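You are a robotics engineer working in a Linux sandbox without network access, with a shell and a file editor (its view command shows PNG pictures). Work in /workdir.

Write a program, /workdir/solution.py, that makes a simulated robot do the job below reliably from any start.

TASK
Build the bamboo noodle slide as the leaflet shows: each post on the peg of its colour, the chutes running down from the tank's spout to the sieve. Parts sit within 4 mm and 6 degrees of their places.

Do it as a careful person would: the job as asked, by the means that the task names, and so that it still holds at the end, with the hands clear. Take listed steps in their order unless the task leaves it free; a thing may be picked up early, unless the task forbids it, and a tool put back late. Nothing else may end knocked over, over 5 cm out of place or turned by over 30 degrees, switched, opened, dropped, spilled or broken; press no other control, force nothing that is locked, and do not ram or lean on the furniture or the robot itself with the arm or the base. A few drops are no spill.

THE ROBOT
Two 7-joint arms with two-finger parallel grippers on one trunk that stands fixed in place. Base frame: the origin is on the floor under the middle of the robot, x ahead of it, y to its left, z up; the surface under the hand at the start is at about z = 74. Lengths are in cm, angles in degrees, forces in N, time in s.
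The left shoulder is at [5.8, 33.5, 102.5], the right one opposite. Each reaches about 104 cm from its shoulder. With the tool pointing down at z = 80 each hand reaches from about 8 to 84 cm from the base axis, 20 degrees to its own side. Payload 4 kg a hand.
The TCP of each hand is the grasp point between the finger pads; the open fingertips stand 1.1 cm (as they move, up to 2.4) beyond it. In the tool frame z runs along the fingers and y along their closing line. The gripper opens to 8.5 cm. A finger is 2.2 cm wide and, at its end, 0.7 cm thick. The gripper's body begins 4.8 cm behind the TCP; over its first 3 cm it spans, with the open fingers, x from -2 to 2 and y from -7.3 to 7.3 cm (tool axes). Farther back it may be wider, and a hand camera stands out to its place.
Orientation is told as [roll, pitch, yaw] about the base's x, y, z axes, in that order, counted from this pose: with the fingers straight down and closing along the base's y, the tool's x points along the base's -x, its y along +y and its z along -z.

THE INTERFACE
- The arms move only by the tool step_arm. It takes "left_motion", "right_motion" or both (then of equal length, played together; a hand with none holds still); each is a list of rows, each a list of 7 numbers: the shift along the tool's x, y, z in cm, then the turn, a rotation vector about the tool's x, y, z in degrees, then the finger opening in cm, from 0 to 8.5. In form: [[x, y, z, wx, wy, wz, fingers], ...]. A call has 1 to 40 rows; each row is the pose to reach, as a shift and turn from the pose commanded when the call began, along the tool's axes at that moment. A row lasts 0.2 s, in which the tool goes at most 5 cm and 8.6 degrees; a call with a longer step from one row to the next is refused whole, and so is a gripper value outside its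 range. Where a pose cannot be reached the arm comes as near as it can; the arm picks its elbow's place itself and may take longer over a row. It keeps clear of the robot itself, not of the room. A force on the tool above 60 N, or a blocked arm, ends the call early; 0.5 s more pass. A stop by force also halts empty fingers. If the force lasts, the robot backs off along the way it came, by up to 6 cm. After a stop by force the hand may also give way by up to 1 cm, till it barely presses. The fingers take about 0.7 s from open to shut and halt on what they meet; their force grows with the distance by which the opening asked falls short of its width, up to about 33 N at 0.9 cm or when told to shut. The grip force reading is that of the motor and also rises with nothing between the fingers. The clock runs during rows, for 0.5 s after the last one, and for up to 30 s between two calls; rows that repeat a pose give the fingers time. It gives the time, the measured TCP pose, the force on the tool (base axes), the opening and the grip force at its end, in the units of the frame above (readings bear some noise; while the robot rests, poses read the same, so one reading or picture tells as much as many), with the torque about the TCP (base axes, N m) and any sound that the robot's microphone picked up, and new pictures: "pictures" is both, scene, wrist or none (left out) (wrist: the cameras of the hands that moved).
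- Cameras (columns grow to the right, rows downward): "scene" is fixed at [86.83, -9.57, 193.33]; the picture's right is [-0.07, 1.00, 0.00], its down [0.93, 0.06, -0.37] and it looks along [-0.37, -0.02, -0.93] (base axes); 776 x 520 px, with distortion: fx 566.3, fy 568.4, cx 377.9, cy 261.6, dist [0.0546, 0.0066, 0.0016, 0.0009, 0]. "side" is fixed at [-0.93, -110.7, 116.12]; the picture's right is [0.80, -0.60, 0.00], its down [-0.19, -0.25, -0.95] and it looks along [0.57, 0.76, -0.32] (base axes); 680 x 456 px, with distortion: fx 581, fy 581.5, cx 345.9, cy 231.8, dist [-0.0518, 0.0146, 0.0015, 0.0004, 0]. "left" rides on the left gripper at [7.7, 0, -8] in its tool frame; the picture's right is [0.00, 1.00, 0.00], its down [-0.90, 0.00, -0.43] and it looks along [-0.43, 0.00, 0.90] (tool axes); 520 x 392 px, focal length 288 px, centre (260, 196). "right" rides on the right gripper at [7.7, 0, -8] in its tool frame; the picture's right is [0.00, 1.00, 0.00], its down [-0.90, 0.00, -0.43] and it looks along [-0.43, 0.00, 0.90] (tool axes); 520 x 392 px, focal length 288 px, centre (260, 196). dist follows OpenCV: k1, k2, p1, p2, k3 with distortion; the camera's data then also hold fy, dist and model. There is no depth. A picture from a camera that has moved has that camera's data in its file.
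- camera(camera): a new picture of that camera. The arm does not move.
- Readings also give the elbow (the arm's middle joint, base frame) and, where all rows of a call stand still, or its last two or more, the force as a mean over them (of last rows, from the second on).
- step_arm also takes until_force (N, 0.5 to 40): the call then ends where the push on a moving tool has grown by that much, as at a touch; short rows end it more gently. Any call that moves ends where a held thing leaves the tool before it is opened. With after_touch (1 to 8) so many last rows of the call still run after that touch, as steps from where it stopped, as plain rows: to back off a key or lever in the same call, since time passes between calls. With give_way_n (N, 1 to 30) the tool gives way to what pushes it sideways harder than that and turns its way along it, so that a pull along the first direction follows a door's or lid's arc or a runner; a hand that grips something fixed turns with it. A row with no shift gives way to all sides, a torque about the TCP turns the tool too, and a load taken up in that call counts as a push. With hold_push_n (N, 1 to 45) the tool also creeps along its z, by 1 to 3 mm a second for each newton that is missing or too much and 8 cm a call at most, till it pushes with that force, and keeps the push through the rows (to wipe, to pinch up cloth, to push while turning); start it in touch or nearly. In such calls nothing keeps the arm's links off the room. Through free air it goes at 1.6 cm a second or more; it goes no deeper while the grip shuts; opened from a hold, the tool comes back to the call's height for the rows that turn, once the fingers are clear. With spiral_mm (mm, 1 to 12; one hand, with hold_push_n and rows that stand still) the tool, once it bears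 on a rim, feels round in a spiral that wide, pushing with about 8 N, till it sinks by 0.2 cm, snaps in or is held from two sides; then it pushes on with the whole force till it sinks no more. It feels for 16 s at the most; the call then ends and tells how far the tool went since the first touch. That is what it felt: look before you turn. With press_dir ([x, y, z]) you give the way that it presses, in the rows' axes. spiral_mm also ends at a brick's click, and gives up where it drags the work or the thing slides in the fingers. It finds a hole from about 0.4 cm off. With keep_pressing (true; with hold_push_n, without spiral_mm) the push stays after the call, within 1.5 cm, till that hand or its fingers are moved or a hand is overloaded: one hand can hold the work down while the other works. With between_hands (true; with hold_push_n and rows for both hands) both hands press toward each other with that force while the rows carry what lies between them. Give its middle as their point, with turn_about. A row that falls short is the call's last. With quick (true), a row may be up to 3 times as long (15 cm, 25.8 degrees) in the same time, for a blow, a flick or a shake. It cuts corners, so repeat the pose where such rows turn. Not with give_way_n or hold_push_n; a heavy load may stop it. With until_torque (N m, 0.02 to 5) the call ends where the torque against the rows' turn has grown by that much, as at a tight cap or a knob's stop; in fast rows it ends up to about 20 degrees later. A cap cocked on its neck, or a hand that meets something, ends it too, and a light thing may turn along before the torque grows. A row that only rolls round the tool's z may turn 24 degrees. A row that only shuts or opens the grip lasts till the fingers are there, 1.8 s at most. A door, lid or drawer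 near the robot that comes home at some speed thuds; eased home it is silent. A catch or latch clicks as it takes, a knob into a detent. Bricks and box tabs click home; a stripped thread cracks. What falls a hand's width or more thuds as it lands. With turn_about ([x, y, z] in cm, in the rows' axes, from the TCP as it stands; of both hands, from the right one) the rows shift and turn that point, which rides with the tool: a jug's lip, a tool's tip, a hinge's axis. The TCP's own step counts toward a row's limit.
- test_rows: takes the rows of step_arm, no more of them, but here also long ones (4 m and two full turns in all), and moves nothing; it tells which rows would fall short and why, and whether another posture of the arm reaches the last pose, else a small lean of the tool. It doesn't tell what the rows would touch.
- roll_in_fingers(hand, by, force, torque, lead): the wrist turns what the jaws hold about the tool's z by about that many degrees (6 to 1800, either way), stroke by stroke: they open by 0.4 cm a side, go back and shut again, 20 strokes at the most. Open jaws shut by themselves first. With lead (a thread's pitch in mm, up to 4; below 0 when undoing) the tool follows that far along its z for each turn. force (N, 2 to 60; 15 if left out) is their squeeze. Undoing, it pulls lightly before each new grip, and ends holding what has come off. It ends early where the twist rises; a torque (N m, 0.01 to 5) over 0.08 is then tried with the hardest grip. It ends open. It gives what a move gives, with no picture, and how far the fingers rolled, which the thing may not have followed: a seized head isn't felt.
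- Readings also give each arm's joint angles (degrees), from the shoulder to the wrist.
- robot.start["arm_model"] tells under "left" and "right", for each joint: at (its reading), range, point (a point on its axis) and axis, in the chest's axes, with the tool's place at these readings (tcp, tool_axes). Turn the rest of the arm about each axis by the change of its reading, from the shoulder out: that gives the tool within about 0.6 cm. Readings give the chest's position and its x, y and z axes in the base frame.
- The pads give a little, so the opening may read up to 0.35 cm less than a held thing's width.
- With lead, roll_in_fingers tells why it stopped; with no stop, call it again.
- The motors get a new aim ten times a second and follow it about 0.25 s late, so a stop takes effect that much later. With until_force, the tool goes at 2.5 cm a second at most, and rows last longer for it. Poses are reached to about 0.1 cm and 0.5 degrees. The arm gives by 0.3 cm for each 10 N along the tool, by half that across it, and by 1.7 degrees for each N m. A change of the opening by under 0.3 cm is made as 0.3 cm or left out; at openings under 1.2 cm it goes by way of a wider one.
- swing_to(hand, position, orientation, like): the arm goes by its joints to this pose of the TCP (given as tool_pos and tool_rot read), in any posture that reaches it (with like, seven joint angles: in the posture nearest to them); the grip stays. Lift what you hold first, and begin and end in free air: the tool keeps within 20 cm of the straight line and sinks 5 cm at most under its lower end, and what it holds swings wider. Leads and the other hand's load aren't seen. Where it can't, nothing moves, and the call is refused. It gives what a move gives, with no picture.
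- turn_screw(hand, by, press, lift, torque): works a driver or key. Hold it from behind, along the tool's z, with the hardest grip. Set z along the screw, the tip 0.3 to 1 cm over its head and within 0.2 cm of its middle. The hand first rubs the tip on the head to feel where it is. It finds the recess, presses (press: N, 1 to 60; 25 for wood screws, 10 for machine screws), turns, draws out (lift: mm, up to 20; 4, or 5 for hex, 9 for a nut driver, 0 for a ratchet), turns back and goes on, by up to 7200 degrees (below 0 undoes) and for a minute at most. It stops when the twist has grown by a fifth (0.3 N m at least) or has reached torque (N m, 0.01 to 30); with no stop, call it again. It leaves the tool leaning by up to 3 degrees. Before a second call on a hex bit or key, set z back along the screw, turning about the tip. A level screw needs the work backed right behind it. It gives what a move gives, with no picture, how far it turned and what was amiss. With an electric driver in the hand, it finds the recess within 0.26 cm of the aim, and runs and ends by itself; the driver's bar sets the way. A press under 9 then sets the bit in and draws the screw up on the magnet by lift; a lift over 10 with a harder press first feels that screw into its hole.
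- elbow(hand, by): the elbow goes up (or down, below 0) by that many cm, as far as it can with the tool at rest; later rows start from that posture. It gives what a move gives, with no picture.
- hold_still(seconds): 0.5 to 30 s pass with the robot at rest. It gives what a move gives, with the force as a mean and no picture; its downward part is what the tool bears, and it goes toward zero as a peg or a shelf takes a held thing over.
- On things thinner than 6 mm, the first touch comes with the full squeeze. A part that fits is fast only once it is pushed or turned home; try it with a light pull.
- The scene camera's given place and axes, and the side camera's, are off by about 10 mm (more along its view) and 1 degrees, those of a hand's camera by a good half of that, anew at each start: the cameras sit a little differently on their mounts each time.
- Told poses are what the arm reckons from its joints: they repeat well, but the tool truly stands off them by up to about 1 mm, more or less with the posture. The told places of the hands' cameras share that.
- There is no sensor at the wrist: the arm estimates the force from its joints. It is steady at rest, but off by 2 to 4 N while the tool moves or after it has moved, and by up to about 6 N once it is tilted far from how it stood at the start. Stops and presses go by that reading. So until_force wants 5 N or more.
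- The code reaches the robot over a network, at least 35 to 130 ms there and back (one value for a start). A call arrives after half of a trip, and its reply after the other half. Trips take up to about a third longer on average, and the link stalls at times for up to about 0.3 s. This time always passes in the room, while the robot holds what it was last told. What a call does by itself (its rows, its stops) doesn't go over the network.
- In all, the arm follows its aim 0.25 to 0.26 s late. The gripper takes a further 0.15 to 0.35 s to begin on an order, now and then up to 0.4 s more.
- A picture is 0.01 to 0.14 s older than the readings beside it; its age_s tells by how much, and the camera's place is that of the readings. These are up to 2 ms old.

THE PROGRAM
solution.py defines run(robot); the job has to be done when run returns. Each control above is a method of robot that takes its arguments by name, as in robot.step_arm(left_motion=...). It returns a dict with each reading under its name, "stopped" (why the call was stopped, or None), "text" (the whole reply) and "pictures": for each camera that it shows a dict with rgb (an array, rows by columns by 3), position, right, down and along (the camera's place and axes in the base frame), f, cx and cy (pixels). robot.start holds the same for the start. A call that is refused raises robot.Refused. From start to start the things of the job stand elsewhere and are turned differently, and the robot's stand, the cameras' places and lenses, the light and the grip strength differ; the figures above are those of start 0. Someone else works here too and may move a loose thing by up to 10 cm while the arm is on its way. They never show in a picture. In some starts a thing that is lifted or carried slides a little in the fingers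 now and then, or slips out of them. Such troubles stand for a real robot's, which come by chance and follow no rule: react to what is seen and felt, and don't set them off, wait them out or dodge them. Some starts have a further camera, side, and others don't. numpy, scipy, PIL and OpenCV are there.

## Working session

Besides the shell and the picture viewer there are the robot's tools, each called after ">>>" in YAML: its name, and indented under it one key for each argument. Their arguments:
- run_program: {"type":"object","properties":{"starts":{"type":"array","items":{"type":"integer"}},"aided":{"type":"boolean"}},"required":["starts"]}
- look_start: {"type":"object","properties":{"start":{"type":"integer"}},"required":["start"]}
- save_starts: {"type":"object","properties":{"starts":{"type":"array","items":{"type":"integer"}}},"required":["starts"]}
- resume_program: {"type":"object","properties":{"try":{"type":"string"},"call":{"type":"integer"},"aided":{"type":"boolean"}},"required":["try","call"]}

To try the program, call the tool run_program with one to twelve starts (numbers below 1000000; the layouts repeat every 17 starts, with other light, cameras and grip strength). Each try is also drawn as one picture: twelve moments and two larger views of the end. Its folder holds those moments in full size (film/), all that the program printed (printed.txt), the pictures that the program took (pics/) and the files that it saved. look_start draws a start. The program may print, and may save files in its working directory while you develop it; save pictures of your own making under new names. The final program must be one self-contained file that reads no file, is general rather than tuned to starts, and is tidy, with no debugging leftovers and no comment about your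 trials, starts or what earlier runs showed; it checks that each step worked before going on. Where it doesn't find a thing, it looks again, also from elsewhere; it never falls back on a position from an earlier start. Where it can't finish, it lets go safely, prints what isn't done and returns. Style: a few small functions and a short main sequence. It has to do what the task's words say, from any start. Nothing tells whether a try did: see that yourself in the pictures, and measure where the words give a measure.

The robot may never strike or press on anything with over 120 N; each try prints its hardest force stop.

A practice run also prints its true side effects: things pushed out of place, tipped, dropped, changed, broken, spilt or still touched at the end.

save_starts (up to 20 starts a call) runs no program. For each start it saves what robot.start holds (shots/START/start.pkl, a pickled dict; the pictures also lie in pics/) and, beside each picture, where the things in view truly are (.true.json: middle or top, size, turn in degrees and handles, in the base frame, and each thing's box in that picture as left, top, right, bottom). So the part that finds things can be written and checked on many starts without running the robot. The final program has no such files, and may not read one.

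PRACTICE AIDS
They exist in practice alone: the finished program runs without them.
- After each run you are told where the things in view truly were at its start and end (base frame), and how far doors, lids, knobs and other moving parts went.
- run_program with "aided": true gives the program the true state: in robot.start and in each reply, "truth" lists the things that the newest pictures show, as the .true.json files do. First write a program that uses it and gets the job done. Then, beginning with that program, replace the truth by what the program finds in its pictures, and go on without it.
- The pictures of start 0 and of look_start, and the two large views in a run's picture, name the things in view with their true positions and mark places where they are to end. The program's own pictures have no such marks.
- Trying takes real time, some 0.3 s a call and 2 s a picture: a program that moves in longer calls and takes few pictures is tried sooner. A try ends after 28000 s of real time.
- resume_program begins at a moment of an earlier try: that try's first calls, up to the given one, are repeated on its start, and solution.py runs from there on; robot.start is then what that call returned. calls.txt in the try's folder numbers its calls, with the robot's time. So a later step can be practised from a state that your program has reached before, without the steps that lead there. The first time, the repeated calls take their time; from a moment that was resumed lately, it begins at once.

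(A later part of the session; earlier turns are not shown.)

View /workdir/v/m0.png

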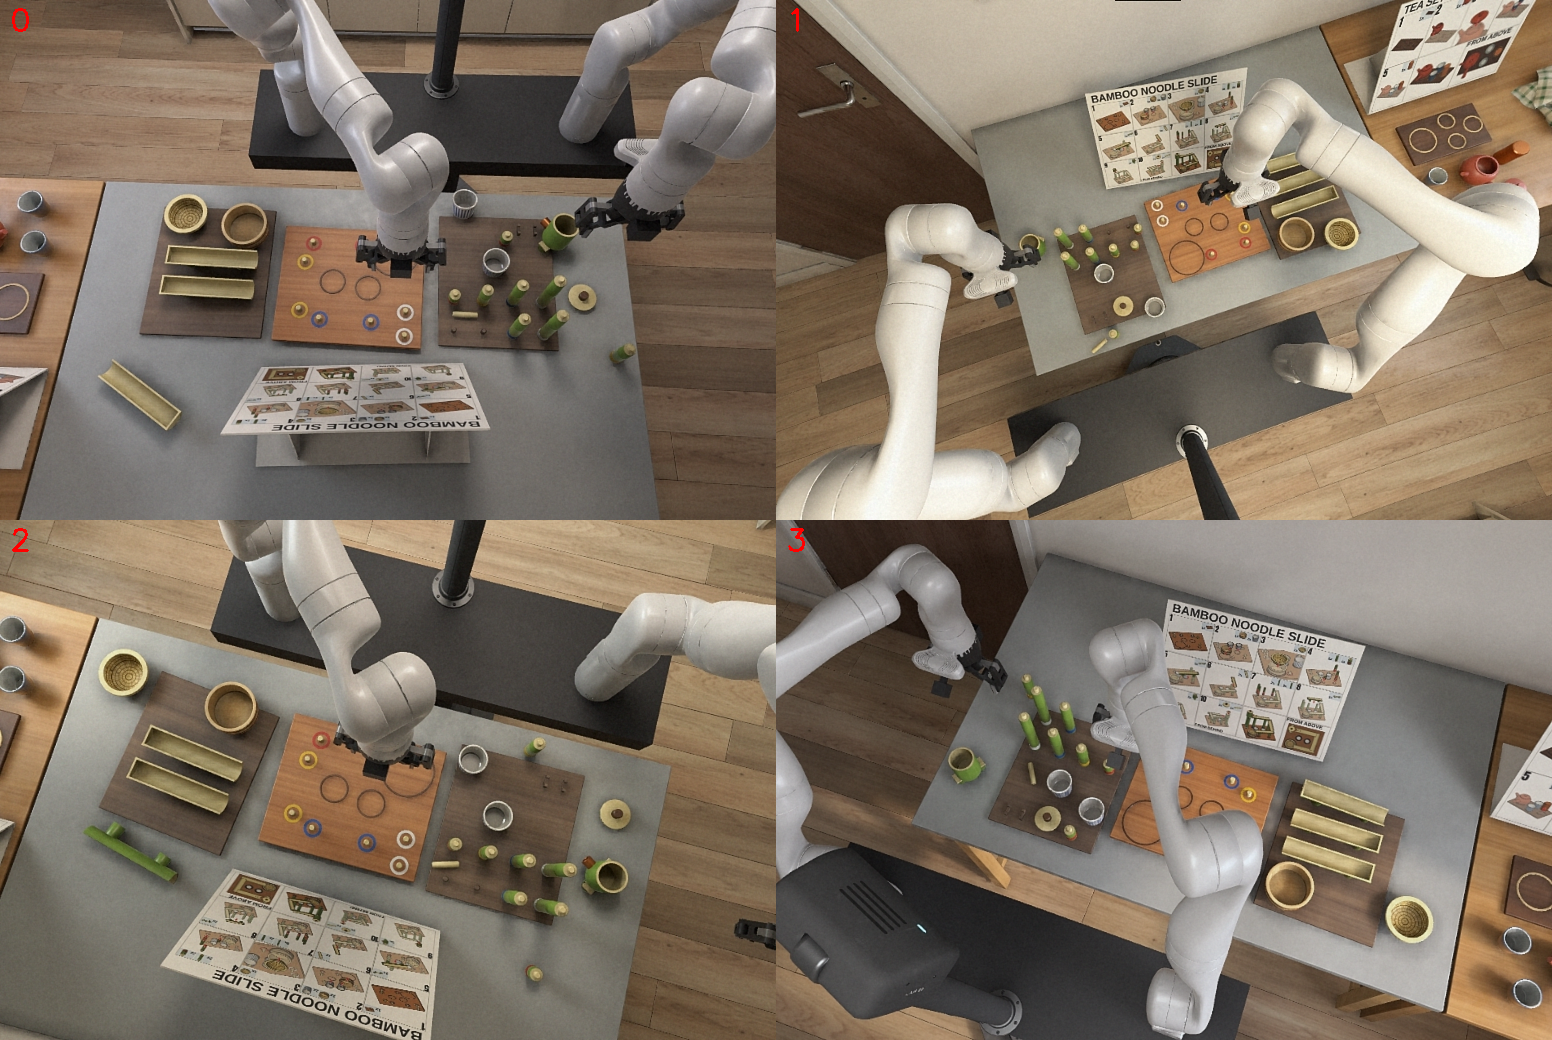

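View /workdir/v/m1.png

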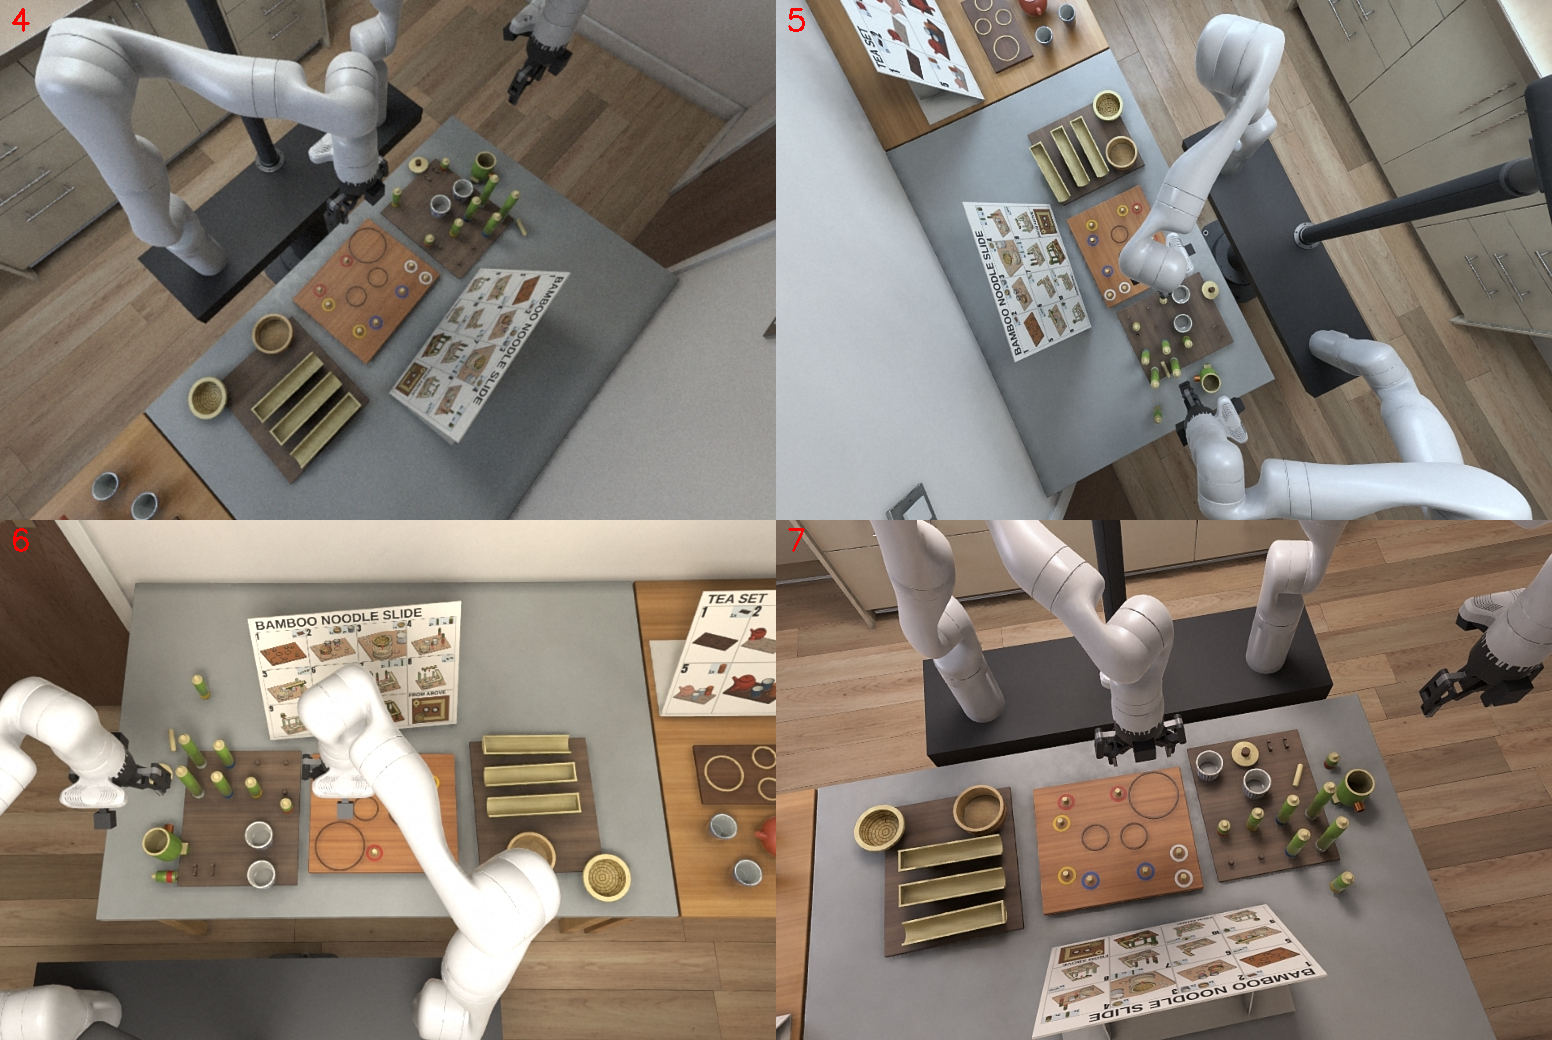

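View /workdir/v/m2.png

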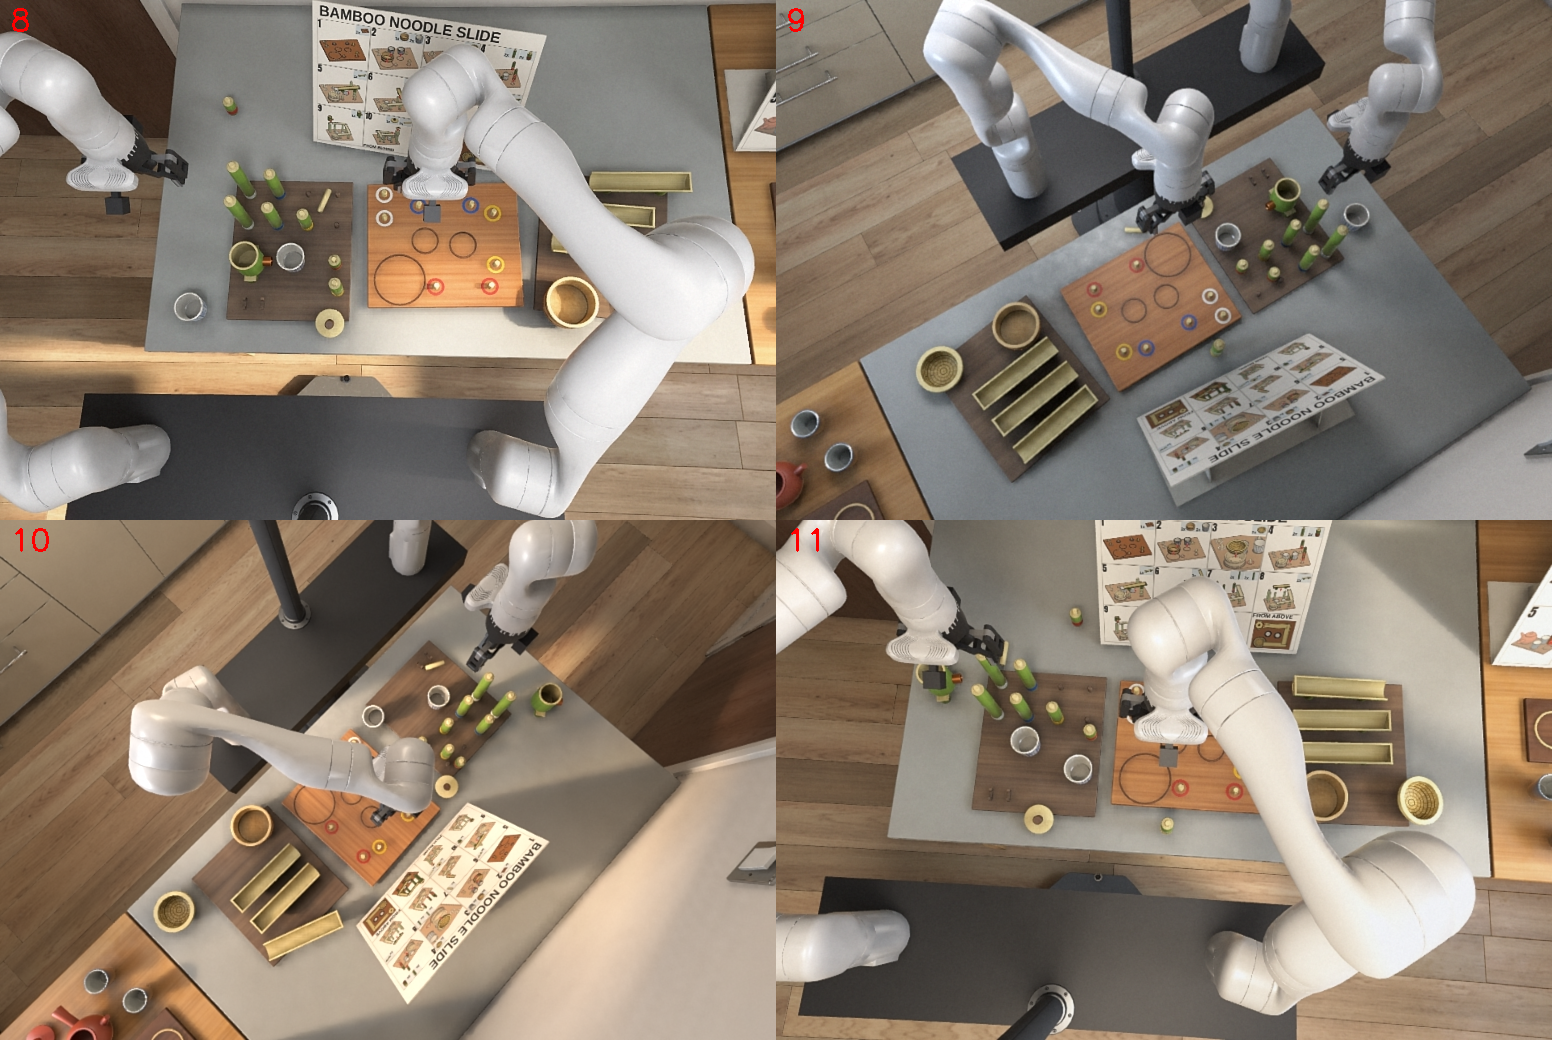

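View /workdir/v/m3.png

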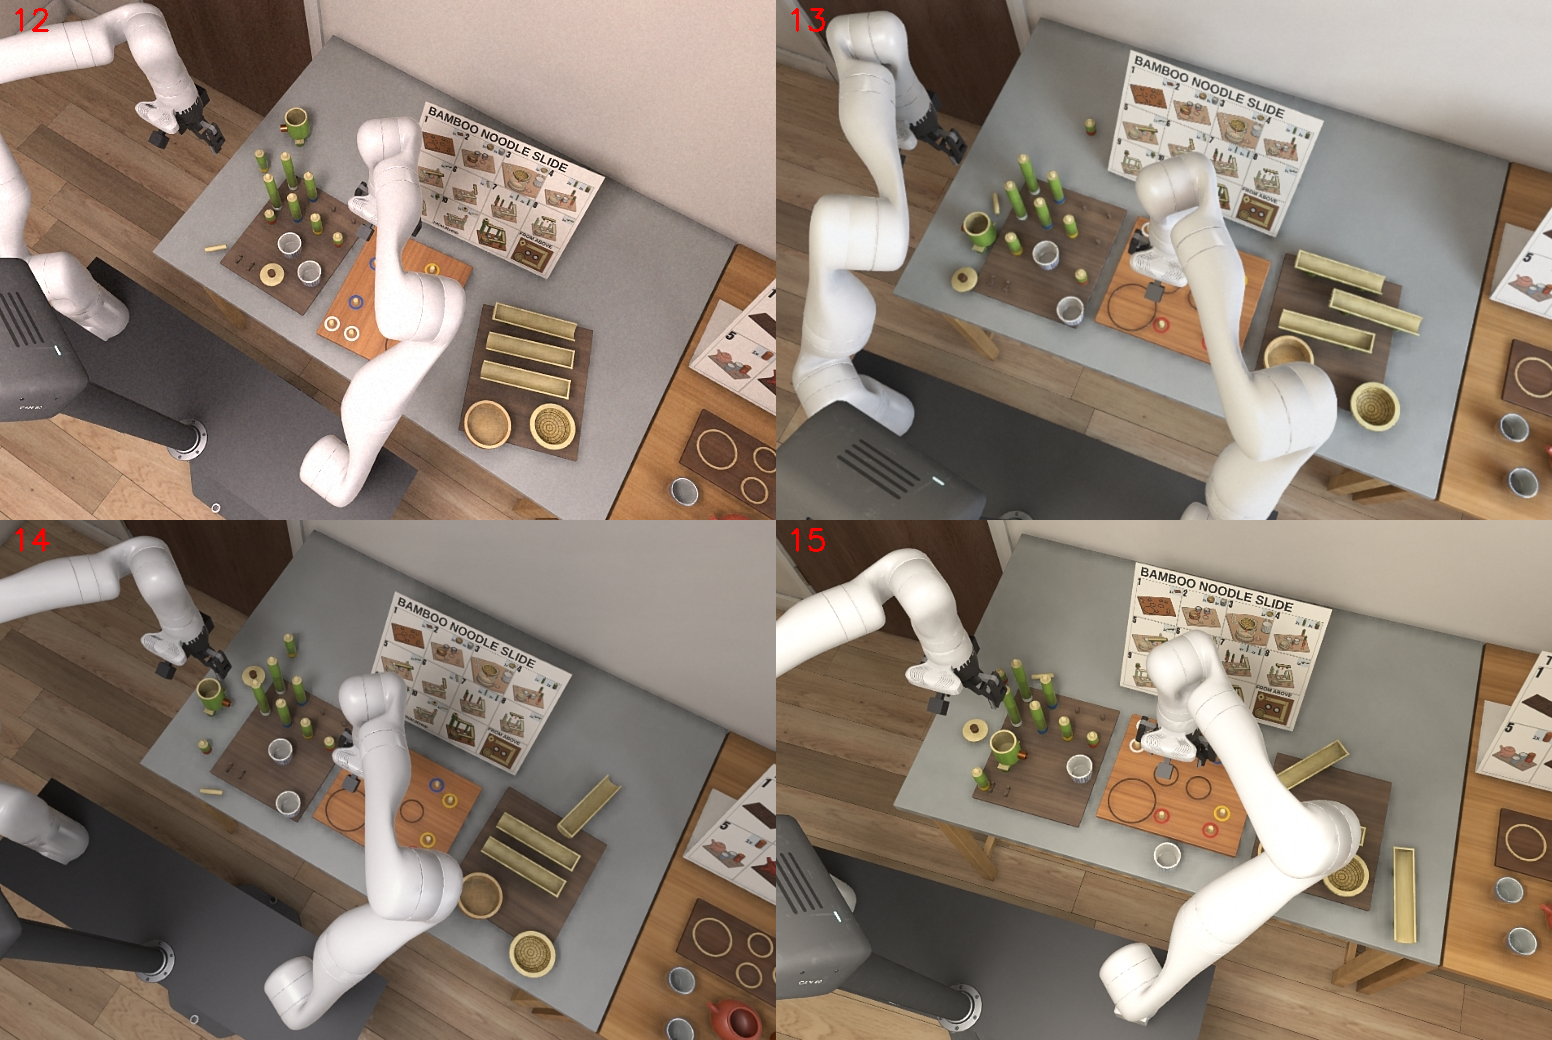

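```bash
cd /workdir; tail -n +120 v/truth.txt | sed 's/bamboo //; s/-banded//; s/\[2.4, 2.4, [0-9.]*\]//; s/\[19.0, 4.2, 4.9\]//; s/\[7.4, 7.7, 8.0\]//; s/\[5.2, 1.2, 1.2\]//; s/\[31.6, 26.4, 3.4\]//; s/\[5.8, 5.8, 2.6\]//; s/\[5.6, 5.6, 4.6\]//' | grep -v -e 'white post.* -90.0 0' -e 'blue post.* -90.0 0'
```

```text
--- 7
   chute [41.1, -40.9, 77.2]  90.0 0 [74.8, 79.7] 
   chute [47.9, -40.8, 77.2]  90.0 0 [74.8, 79.7] 
   chute [54.7, -40.8, 77.2]  -90.0 0 [74.8, 79.7] 
   water tank [44.1, 40.7, 78.0]  2.0 0 [74.0, 82.0] 
   cane spout [37.1, 31.6, 75.4]  150.0 18 [74.6, 76.2] 
   noodle slide base [43.0, -8.8, 75.7]  -91.0 0 [74.0, 77.4] 
   red post [35.5, 39.2, 76.5]  -126.0 0 [74.0, 79.0] 
   red post [46.0, 13.0, 77.3]  -90.0 0 [74.8, 79.8] 
   striped dipping cup [38.2, 21.7, 77.1]  -90.0 0 [74.8, 79.4] 
   tank lid [30.2, 21.7, 76.1]  -90.0 0 [74.8, 77.4] 
   yellow post [46.0, 19.2, 79.2]  -90.0 0 [74.8, 83.6] 
   yellow post [61.1, 32.3, 78.4]  105.0 0 [74.0, 82.8] 
--- 8
   chute [46.4, -55.7, 77.2]  84.0 0 [74.8, 79.7] 
   chute [53.2, -56.5, 77.2]  84.0 0 [74.8, 79.7] 
   chute [60.0, -64.2, 77.2]  89.0 0 [74.8, 79.7] 
   water tank [42.4, 14.3, 78.8]  -90.0 0 [74.8, 82.8] 
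   cane spout [56.5, 0.8, 75.4]  -21.0 18 [74.6, 76.2] 
   noodle slide base [47.4, -24.4, 75.7]  -88.0 0 [74.0, 77.4] 
   red post [42.7, -2.1, 77.3]  -3.0 0 [74.8, 79.8] 
   red post [77.6, 22.2, 76.5]  128.0 0 [74.0, 79.0] 
   striped dipping cup [43.2, 6.7, 77.1]  -90.0 0 [74.8, 79.4] 
   tank lid [30.3, -1.4, 76.0]  -83.0 19 [73.7, 78.3] 
   yellow post [37.2, -2.7, 79.2]  -15.0 0 [74.8, 83.6] 
   yellow post [51.0, 4.2, 79.2]  -90.0 0 [74.8, 83.6] 
--- 9
   chute [46.0, -56.2, 77.2]  99.0 0 [74.8, 79.7] 
   chute [52.7, -55.1, 77.2]  99.0 0 [74.8, 79.7] 
   chute [59.4, -54.1, 77.2]  -81.0 0 [74.8, 79.7] 
   water tank [42.3, 13.9, 78.8]  -90.0 0 [74.8, 82.8] 
   cane spout [30.2, -17.7, 74.6]  -125.0 171 [73.9, 75.3] 
   noodle slide base [47.0, -24.0, 75.7]  -90.0 0 [74.0, 77.4] 
   red post [50.9, -2.4, 77.3]  -90.0 0 [74.8, 79.8] 
   red post [56.0, 2.6, 77.3]  -59.0 0 [74.8, 79.8] 
   striped dipping cup [43.5, -1.5, 77.1]  -106.0 0 [74.8, 79.4] 
   tank lid [33.3, -2.0, 76.1]  -38.0 0 [74.8, 77.4] 
   yellow post [50.9, 3.8, 79.2]  -90.0 0 [74.8, 83.6] 
   yellow post [63.5, -17.2, 78.4]  164.0 0 [74.0, 82.8] 
--- 10
   chute [39.5, -54.1, 77.2]  89.0 0 [74.8, 79.7] 
   chute [46.3, -54.2, 77.2]  89.0 0 [74.8, 79.7] 
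   chute [55.6, -57.6, 76.9]  -113.0 4 [73.8, 80.0] 
   water tank [60.1, 27.6, 78.0]  36.0 0 [74.0, 82.0] 
   cane spout [32.2, 15.4, 75.4]  -118.0 18 [74.6, 76.2] 
   noodle slide base [43.9, -25.4, 75.7]  2.0 0 [74.0, 77.4] 
   red post [44.1, -2.9, 77.3]  -66.0 0 [74.8, 79.8] 
   red post [54.8, 0.1, 77.3]  -53.0 0 [74.8, 79.8] 
   striped dipping cup [39.2, 8.6, 77.1]  99.0 0 [74.8, 79.4] 
   tank lid [56.6, -6.7, 75.8]  -170.0 13 [73.7, 77.9] 
   yellow post [46.0, 4.2, 79.2]  -90.0 0 [74.8, 83.6] 
   yellow post [50.6, -0.6, 79.2]  -173.0 0 [74.8, 83.6] 
--- 11
   chute [46.5, -53.7, 77.2]  92.0 0 [74.8, 79.7] 
   chute [53.3, -53.5, 77.2]  92.0 0 [74.8, 79.7] 
   chute [60.1, -53.3, 77.2]  -88.0 0 [74.8, 79.7] 
   water tank [56.9, 28.1, 78.0]  -80.0 0 [74.0, 82.0] 
   cane spout [64.8, 17.1, 74.6]  -3.0 171 [73.9, 75.3] 
   noodle slide base [47.0, -24.0, 75.7]  -90.0 0 [74.0, 77.4] 
   red post [48.0, -3.0, 77.3]  -125.0 0 [74.8, 79.8] 
   red post [73.4, 2.2, 76.5]  -145.0 0 [74.0, 79.0] 
   striped dipping cup [44.9, 9.6, 77.1]  8.0 0 [74.8, 79.4] 
   tank lid [29.7, 5.9, 75.8]  2.0 14 [73.8, 77.9] 
   yellow post [29.7, -19.8, 78.4]  52.0 0 [74.0, 82.8] 
   yellow post [51.0, 4.2, 79.2]  -90.0 0 [74.8, 83.6] 
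--- 12
   chute [44.9, -56.2, 77.2]  108.0 0 [74.8, 79.7] 
   chute [51.3, -54.1, 77.2]  108.0 0 [74.8, 79.7] 
   chute [57.8, -51.9, 77.2]  -72.0 0 [74.8, 79.7] 
   water tank [71.4, 25.5, 78.0]  127.0 0 [74.0, 82.0] 
   cane spout [33.6, 23.0, 74.6]  134.0 171 [73.9, 75.3] 
   noodle slide base [46.2, -21.8, 75.7]  6.0 0 [74.0, 77.4] 
   red post [47.1, 15.7, 77.3]  99.0 0 [74.8, 79.8] 
   red post [51.0, -2.0, 77.3]  -90.0 0 [74.8, 79.8] 
   striped dipping cup [43.2, 6.7, 77.1]  -90.0 0 [74.8, 79.4] 
   tank lid [35.2, 6.7, 76.1]  -90.0 0 [74.8, 77.4] 
   yellow post [51.0, 4.2, 79.2]  -90.0 0 [74.8, 83.6] 
   yellow post [58.3, 26.4, 78.4]  -41.0 0 [74.0, 82.8] 
--- 13
   chute [52.9, -44.9, 77.2]  93.0 0 [74.8, 79.7] 
   chute [60.5, -53.4, 77.2]  -87.0 0 [74.8, 79.7] 
   chute [66.5, -44.1, 77.2]  -87.0 0 [74.8, 79.7] 
   water tank [48.3, 33.2, 78.0]  93.0 0 [74.0, 82.0] 
   cane spout [56.8, 33.7, 74.6]  31.0 171 [73.9, 75.3] 
   noodle slide base [52.0, -14.0, 75.7]  -90.0 0 [74.0, 77.4] 
   red post [46.5, 7.8, 77.3]  83.0 0 [74.8, 79.8] 
   red post [82.4, 20.6, 76.5]  164.0 0 [74.0, 79.0] 
   striped dipping cup [48.2, 16.7, 77.1]  -90.0 0 [74.8, 79.4] 
   tank lid [37.5, 32.0, 75.7]  -5.0 11 [73.8, 77.6] 
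   yellow post [47.8, 24.1, 79.2]  -128.0 0 [74.8, 83.6] 
   yellow post [56.0, 14.2, 79.2]  -90.0 0 [74.8, 83.6] 
--- 14
   chute [52.1, -60.1, 77.2]  87.0 0 [74.8, 79.7] 
   chute [58.9, -60.5, 77.2]  87.0 0 [74.8, 79.7] 
   chute [72.6, -67.2, 76.9]  -16.0 4 [73.8, 80.0] 
   water tank [52.1, 23.2, 78.0]  -83.0 0 [74.0, 82.0] 
   cane spout [32.2, 11.6, 74.6]  114.0 171 [73.9, 75.3] 
   noodle slide base [52.1, -28.3, 75.7]  -90.0 0 [74.0, 77.4] 
   red post [40.5, 18.8, 76.5]  89.0 0 [74.0, 79.0] 
   red post [56.0, -7.0, 77.3]  -90.0 0 [74.8, 79.8] 
   striped dipping cup [48.2, 1.7, 77.1]  -90.0 0 [74.8, 79.4] 
   tank lid [62.7, 19.8, 75.3]  147.0 0 [74.0, 76.6] 
   yellow post [56.0, -0.8, 79.2]  -90.0 0 [74.8, 83.6] 
   yellow post [73.4, 15.2, 78.4]  116.0 0 [74.0, 82.8] 
--- 15
   chute [40.6, -79.1, 76.4]  -170.0 0 [74.0, 78.9] 
   chute [49.6, -59.6, 77.2]  90.0 0 [74.8, 79.7] 
   chute [62.0, -54.7, 77.2]  137.0 0 [74.8, 79.7] 
   water tank [47.4, 9.3, 78.8]  -90.0 0 [74.8, 82.8] 
   cane spout [69.7, 10.5, 74.6]  -68.0 81 [73.9, 75.3] 
   noodle slide base [52.4, -29.0, 75.7]  -91.0 0 [74.0, 77.4] 
   red post [56.0, -7.0, 77.3]  -90.0 0 [74.8, 79.8] 
   red post [65.9, 19.2, 76.5]  -83.0 0 [74.0, 79.0] 
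   striped dipping cup [48.0, -6.8, 77.1]  -141.0 0 [74.8, 79.4] 
   tank lid [51.5, 20.2, 75.3]  -111.0 0 [74.0, 76.6] 
   yellow post [39.2, 12.9, 79.2]  -33.0 0 [74.8, 83.6] 
   yellow post [56.0, -0.8, 79.2]  -90.0 0 [74.8, 83.6] 
--- 16
   chute [47.1, -55.4, 77.2]  94.0 0 [74.8, 79.7] 
   chute [54.1, -60.8, 77.2]  -89.0 0 [74.8, 79.7] 
   chute [60.7, -54.5, 77.2]  -86.0 0 [74.8, 79.7] 
   water tank [31.7, 23.3, 78.4]  10.0 7 [74.0, 82.8] 
   cane spout [33.6, 10.1, 75.4]  -178.0 18 [74.6, 76.2] 
   noodle slide base [47.7, -25.0, 75.7]  -89.0 0 [74.0, 77.4] 
   red post [51.0, -2.0, 77.3]  -90.0 0 [74.8, 79.8] 
   red post [73.9, 9.4, 76.5]  60.0 0 [74.0, 79.0] 
   striped dipping cup [43.2, 6.7, 77.1]  -90.0 0 [74.8, 79.4] 
   tank lid [44.7, 27.9, 75.3]  166.0 0 [74.0, 76.6] 
   yellow post [51.0, 4.2, 79.2]  -90.0 0 [74.8, 83.6] 
   yellow post [58.1, 6.0, 79.2]  22.0 0 [74.8, 83.6] 
```

```bash
cd /workdir; cat > util.py <<'EOF'
import numpy as np, cv2, json, pickle
def load_cam(png):
    d=json.load(open(png.replace('.png','.json')))
    c={k:(np.array(v,float) if isinstance(v,list) else v) for k,v in d.items()}
    c['rgb']=cv2.imread(png)[:,:,::-1].copy()
    return c
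def ray(c,uv):
    uv=np.atleast_2d(np.array(uv,float))
    K=np.array([[c['f'],0,c['cx']],[0,c.get('fy',c['f']),c['cy']],[0,0,1]])
    p=cv2.undistortPoints(uv[:,None],K,np.array(c.get('dist',np.zeros(5)),float))[:,0]
    d=p[:,:1]*c['right']+p[:,1:]*c['down']+c['along']
    return d/np.linalg.norm(d,axis=1,keepdims=True)
def onz(c,uv,z):
    d=ray(c,uv); return c['position']+d*((z-c['position'][2])/d[:,2:])
def tri(cs,uvs):
    A=np.zeros((3,3));b=np.zeros(3)
    for c,uv in zip(cs,uvs):
        d=ray(c,uv)[0];M=np.eye(3)-np.outer(d,d);A+=M;b+=M@c['position']
    return np.linalg.solve(A,b)
EOF
python3 -c "
from util import *
a=load_cam('shots/0/pics/000_scene.png');b=load_cam('shots/0/pics/000_side.png')
print(onz(a,[(263,366),(464,364)],74.5))
print(tri([a,b],[(221,434),(461,121)]),tri([a,b],[(490,429),(311,112)]))
"

```

```text
[[ 64.39802121 -35.18859542  74.5       ]
 [ 61.24176402   6.87761493  74.5       ]]
[ 81.07705848 -35.35659852 101.21083972] [76.88455852  7.38582878 99.27565914]
```

View /workdir/shots/0/pics/000_side.png

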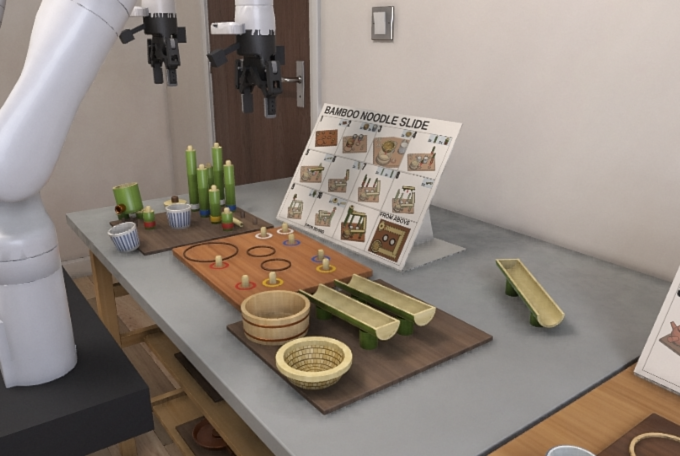

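```bash
cd /workdir; cat > lib0.py <<'EOF'
import numpy as np, cv2, pickle, time
from scipy.spatial.transform import Rotation as Rot
R0=np.diag([-1.,1,-1])
def rpy2R(r): return Rot.from_euler('xyz',r,degrees=True).as_matrix()@R0
def R2rpy(R): return Rot.from_matrix(R@R0).as_euler('xyz',degrees=True)
class Arm:
    def __init__(s,robot,side,st):
        s.r=robot;s.side=side;s.st=st;s.g=st['last'][side+'_gripper_width'];s.g=min(s.g,8.5)
    @property
    def p(s): return np.array(s.st['last'][s.side+'_tool_pos'],float)
    @property
    def R(s): return rpy2R(s.st['last'][s.side+'_tool_rot'])
    def rows(s,p,R,g,step=4.5,ang=8):
        d=s.R.T@(np.array(p,float)-s.p); w=Rot.from_matrix(s.R.T@R).as_rotvec(degrees=True)
        n=int(max(1,np.ceil(np.linalg.norm(d)/step),np.ceil(np.linalg.norm(w)/ang)))
        return [[*map(float,d*k/n),*map(float,w*k/n),float(g)] for k in range(1,n+1)]
    def go(s,p,R=None,g=None,step=4.5,ang=8,**kw):
        if R is None:R=s.R
        if g is not None:s.g=g
        while True:
            rows=s.rows(p,R,s.g,step,ang)
            o=s.r.step_arm(**{s.side+'_motion':rows[:40]},**kw); s.st['last']=o
            if len(rows)<=40 or o['stopped']:break
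        if o['stopped']:print('stopped',o['stopped'])
        return o
    def pic(s):
        return s.r.camera(camera=s.side)['pictures'][s.side]
CAM=np.array([7.7,0,-8.]); ALONG=np.array([-0.4317,0,0.902])
EOF
cat lib0.py > solution.py; cat >> solution.py <<'EOF'
def run(robot):
    st={'last':robot.start}
    A=Arm(robot,'right',st); L=Arm(robot,'left',st)
    b0=np.array([61.2,6.9,74.5]);b1=np.array([64.4,-35.2,74.5]);t0=np.array([77.2,7.9,100.]);
    u=b1-b0; v=t0-b0
    R=rpy2R([0,-32.5,4])
    print(R@ALONG)
    o=A.go([50,-12,104],R,pictures='wrist')
    print(o['text'])
    for fv in (0.75,0.45,0.15):
        for fu in (0.125,0.375,0.625,0.875):
            c=b0+u*fu+v*fv
            cam=c-R@ALONG*14.5
            p=cam-R@CAM
            if fv<0.2 and fu<0.2: p[2]+=1
            A.go(p,R,pictures='wrist')
    o=A.go([50,-12,104],R)
    t=time.time(); o=robot.camera(camera='scene'); print(o.keys(), o['text'],time.time()-t)
EOF
```

```text
(no output)
```

>>> run_program:
  starts: [0]
  aided: true

```text
start 0: the program ran to its end; ended at 24 s after 15 calls; force stops 0; side effects: none; picture: runs/002_start0/film.png
truly, at the start (base frame, cm): noodle slide base middle [48.6, -19.4, 75.7], turned -91.0 degrees; red-banded bamboo post middle [51.0, 3.0, 77.3], turned -90.0 degrees; red-banded bamboo post middle [37.2, 14.3, 77.3], turned -138.0 degrees; yellow-banded bamboo post middle [51.0, 9.2, 79.2], turned -90.0 degrees; yellow-banded bamboo post middle [61.6, 36.2, 78.4], turned -4.0 degrees; blue-banded bamboo post middle [51.0, 15.4, 81.1], turned -90.0 degrees; blue-banded bamboo post middle [57.8, 15.4, 81.1], turned -90.0 degrees; white-banded bamboo post middle [51.0, 21.6, 82.8], turned -90.0 degrees; white-banded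 bamboo post middle [57.8, 21.6, 82.8], turned -90.0 degrees; bamboo chute middle [44.6, -49.6, 77.2], turned 90.0 degrees; bamboo chute middle [51.4, -49.6, 77.2], turned 90.0 degrees; bamboo chute middle [73.7, -59.7, 76.4], turned -122.0 degrees; bamboo water tank middle [35.6, 24.9, 78.5], turned -142.0 degrees; cane spout middle [54.3, 5.4, 75.4], turned -91.0 degrees; tank lid middle [49.2, 30.4, 75.3], turned -135.0 degrees; striped dipping cup middle [43.2, 11.7, 77.1], turned -90.0 degrees
truly, at the end (base frame, cm): noodle slide base middle [48.6, -19.4, 75.7], turned -91.0 degrees; red-banded bamboo post middle [51.0, 3.0, 77.3], turned -90.0 degrees; red-banded bamboo post middle [37.2, 14.3, 77.3], turned -138.0 degrees; yellow-banded bamboo post middle [51.0, 9.2, 79.2], turned -90.0 degrees; yellow-banded bamboo post middle [61.6, 36.2, 78.4], turned -4.0 degrees; blue-banded bamboo post middle [51.0, 15.4, 81.1], turned -90.0 degrees; blue-banded bamboo post middle [57.8, 15.4, 81.1], turned -90.0 degrees; white-banded bamboo post middle [51.0, 21.6, 82.8], turned -90.0 degrees; white-banded bamboo post middle [57.8, 21.6, 82.8], turned -90.0 degrees; bamboo chute middle [44.6, -49.6, 77.2], turned 90.0 degrees; bamboo chute middle [51.4, -49.6, 77.2], turned 90.0 degrees; bamboo chute middle [73.7, -59.7, 76.4], turned -122.0 degrees; bamboo water tank middle [35.6, 24.9, 78.5], turned -142.0 degrees; cane spout middle [54.3, 5.4, 75.4], turned -91.0 degrees; tank lid middle [49.2, 30.4, 75.3], turned -135.0 degrees; striped dipping cup middle [43.2, 11.7, 77.1], turned -90.0 degrees
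[ 0.84666885  0.05920485 -0.52878684]
time_s: 1.6
left_tool_pos: [47.8, 25.88, 106.13]
left_tool_rot: [0.0, -0.1, 0.0]
left_contact_force: [-0.4, -0.7, 0.5]
left_torque: [0.13, 0.03, 0.02]
left_gripper_width: 8.51
left_grip_force: 0.0
left_joint angles: [-24.3, 22.8, -50.3, 83.7, 17.6, 81.6, 153.7]
left_elbow: [20.1, 40.21, 141.49]
right_tool_pos: [49.99, -11.99, 103.98]
right_tool_rot: [-0.1, -32.5, 4.2]
right_contact_force: [1.8, -1.4, -0.5]
right_torque: [0.5, 0.11, 0.22]
right_gripper_width: 8.51
right_grip_force: 0.0
right_joint angles: [10.4, 9.7, -29.4, 107.9, 35.4, 41.0, 123.4]
right_elbow: [12.79, -32.41, 144.0]
right joints allow a turn about the tool's z of: [310.0, -80.0]
chest position: [-0.01, 0.02, 102.48]
chest axes: [[1.0, 0.0, 0.0], [0.0, 1.0, 0.0001], [0.0, -0.0001, 1.0]]
dict_keys(['stopped', 'text', 'taken', 'truth', 'pictures']) taken 1.863621711730957
```

```bash
cd /workdir; ls runs/002_start0 runs/002_start0/*; cat runs/002_start0/calls.txt | cut -c1-200 | head; python3 -c "
import cv2, numpy as np, glob
fs=sorted(glob.glob('runs/002_start0/pics/*right.png')); print(fs)
fs=fs[-12:]
for r in range(3):
  ims=[cv2.resize(cv2.imread(f)[::-1,::-1][50:340,110:410],None,fx=2.6,fy=2.6,interpolation=cv2.INTER_CUBIC) for f in fs[4*r:4*r+4]]
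  cv2.imwrite(f'v/l{r}.png',np.vstack([np.hstack(ims[:2]),np.hstack(ims[2:])]))
"
```

```text
runs/002_start0/calls.txt
runs/002_start0/film.png
runs/002_start0/printed.txt
runs/002_start0/solution.py

runs/002_start0:
calls.txt
film
film.png
pics
printed.txt
solution.py

runs/002_start0/film:
00_0s.png
01_5s.png
02_5s.png
03_11s.png
04_11s.png
05_18s.png
06_18s.png
07_24s.png
08_24s.png
09_24s.png
10_24s.png
11_24s.png

runs/002_start0/pics:
000_left.json
000_left.png
000_right.json
000_right.png
000_scene.json
000_scene.png
000_side.json
000_side.png
001_right.json
001_right.png
002_right.json
002_right.png
003_right.json
003_right.png
005_right.json
005_right.png
006_right.json
006_right.png
007_right.json
007_right.png
009_right.json
009_right.png
010_right.json
010_right.png
011_right.json
011_right.png
012_right.json
012_right.png
014_right.json
014_right.png
015_right.json
015_right.png
016_right.json
016_right.png
019_scene.json
019_scene.png
1 1.6 s step_arm
2 3.4 s step_arm
3 5.5 s step_arm
4 6.8 s step_arm
5 8.1 s step_arm
6 11.2 s step_arm
7 13.1 s step_arm
8 14.4 s step_arm
9 15.6 s step_arm
10 17.8 s step_arm
['runs/002_start0/pics/000_right.png', 'runs/002_start0/pics/001_right.png', 'runs/002_start0/pics/002_right.png', 'runs/002_start0/pics/003_right.png', 'runs/002_start0/pics/005_right.png', 'runs/002_start0/pics/006_right.png', 'runs/002_start0/pics/007_right.png', 'runs/002_start0/pics/009_right.png', 'runs/002_start0/pics/010_right.png', 'runs/002_start0/pics/011_right.png', 'runs/002_start0/pics/012_right.png', 'runs/002_start0/pics/014_right.png', 'runs/002_start0/pics/015_right.png', 'runs/002_start0/pics/016_right.png']
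```

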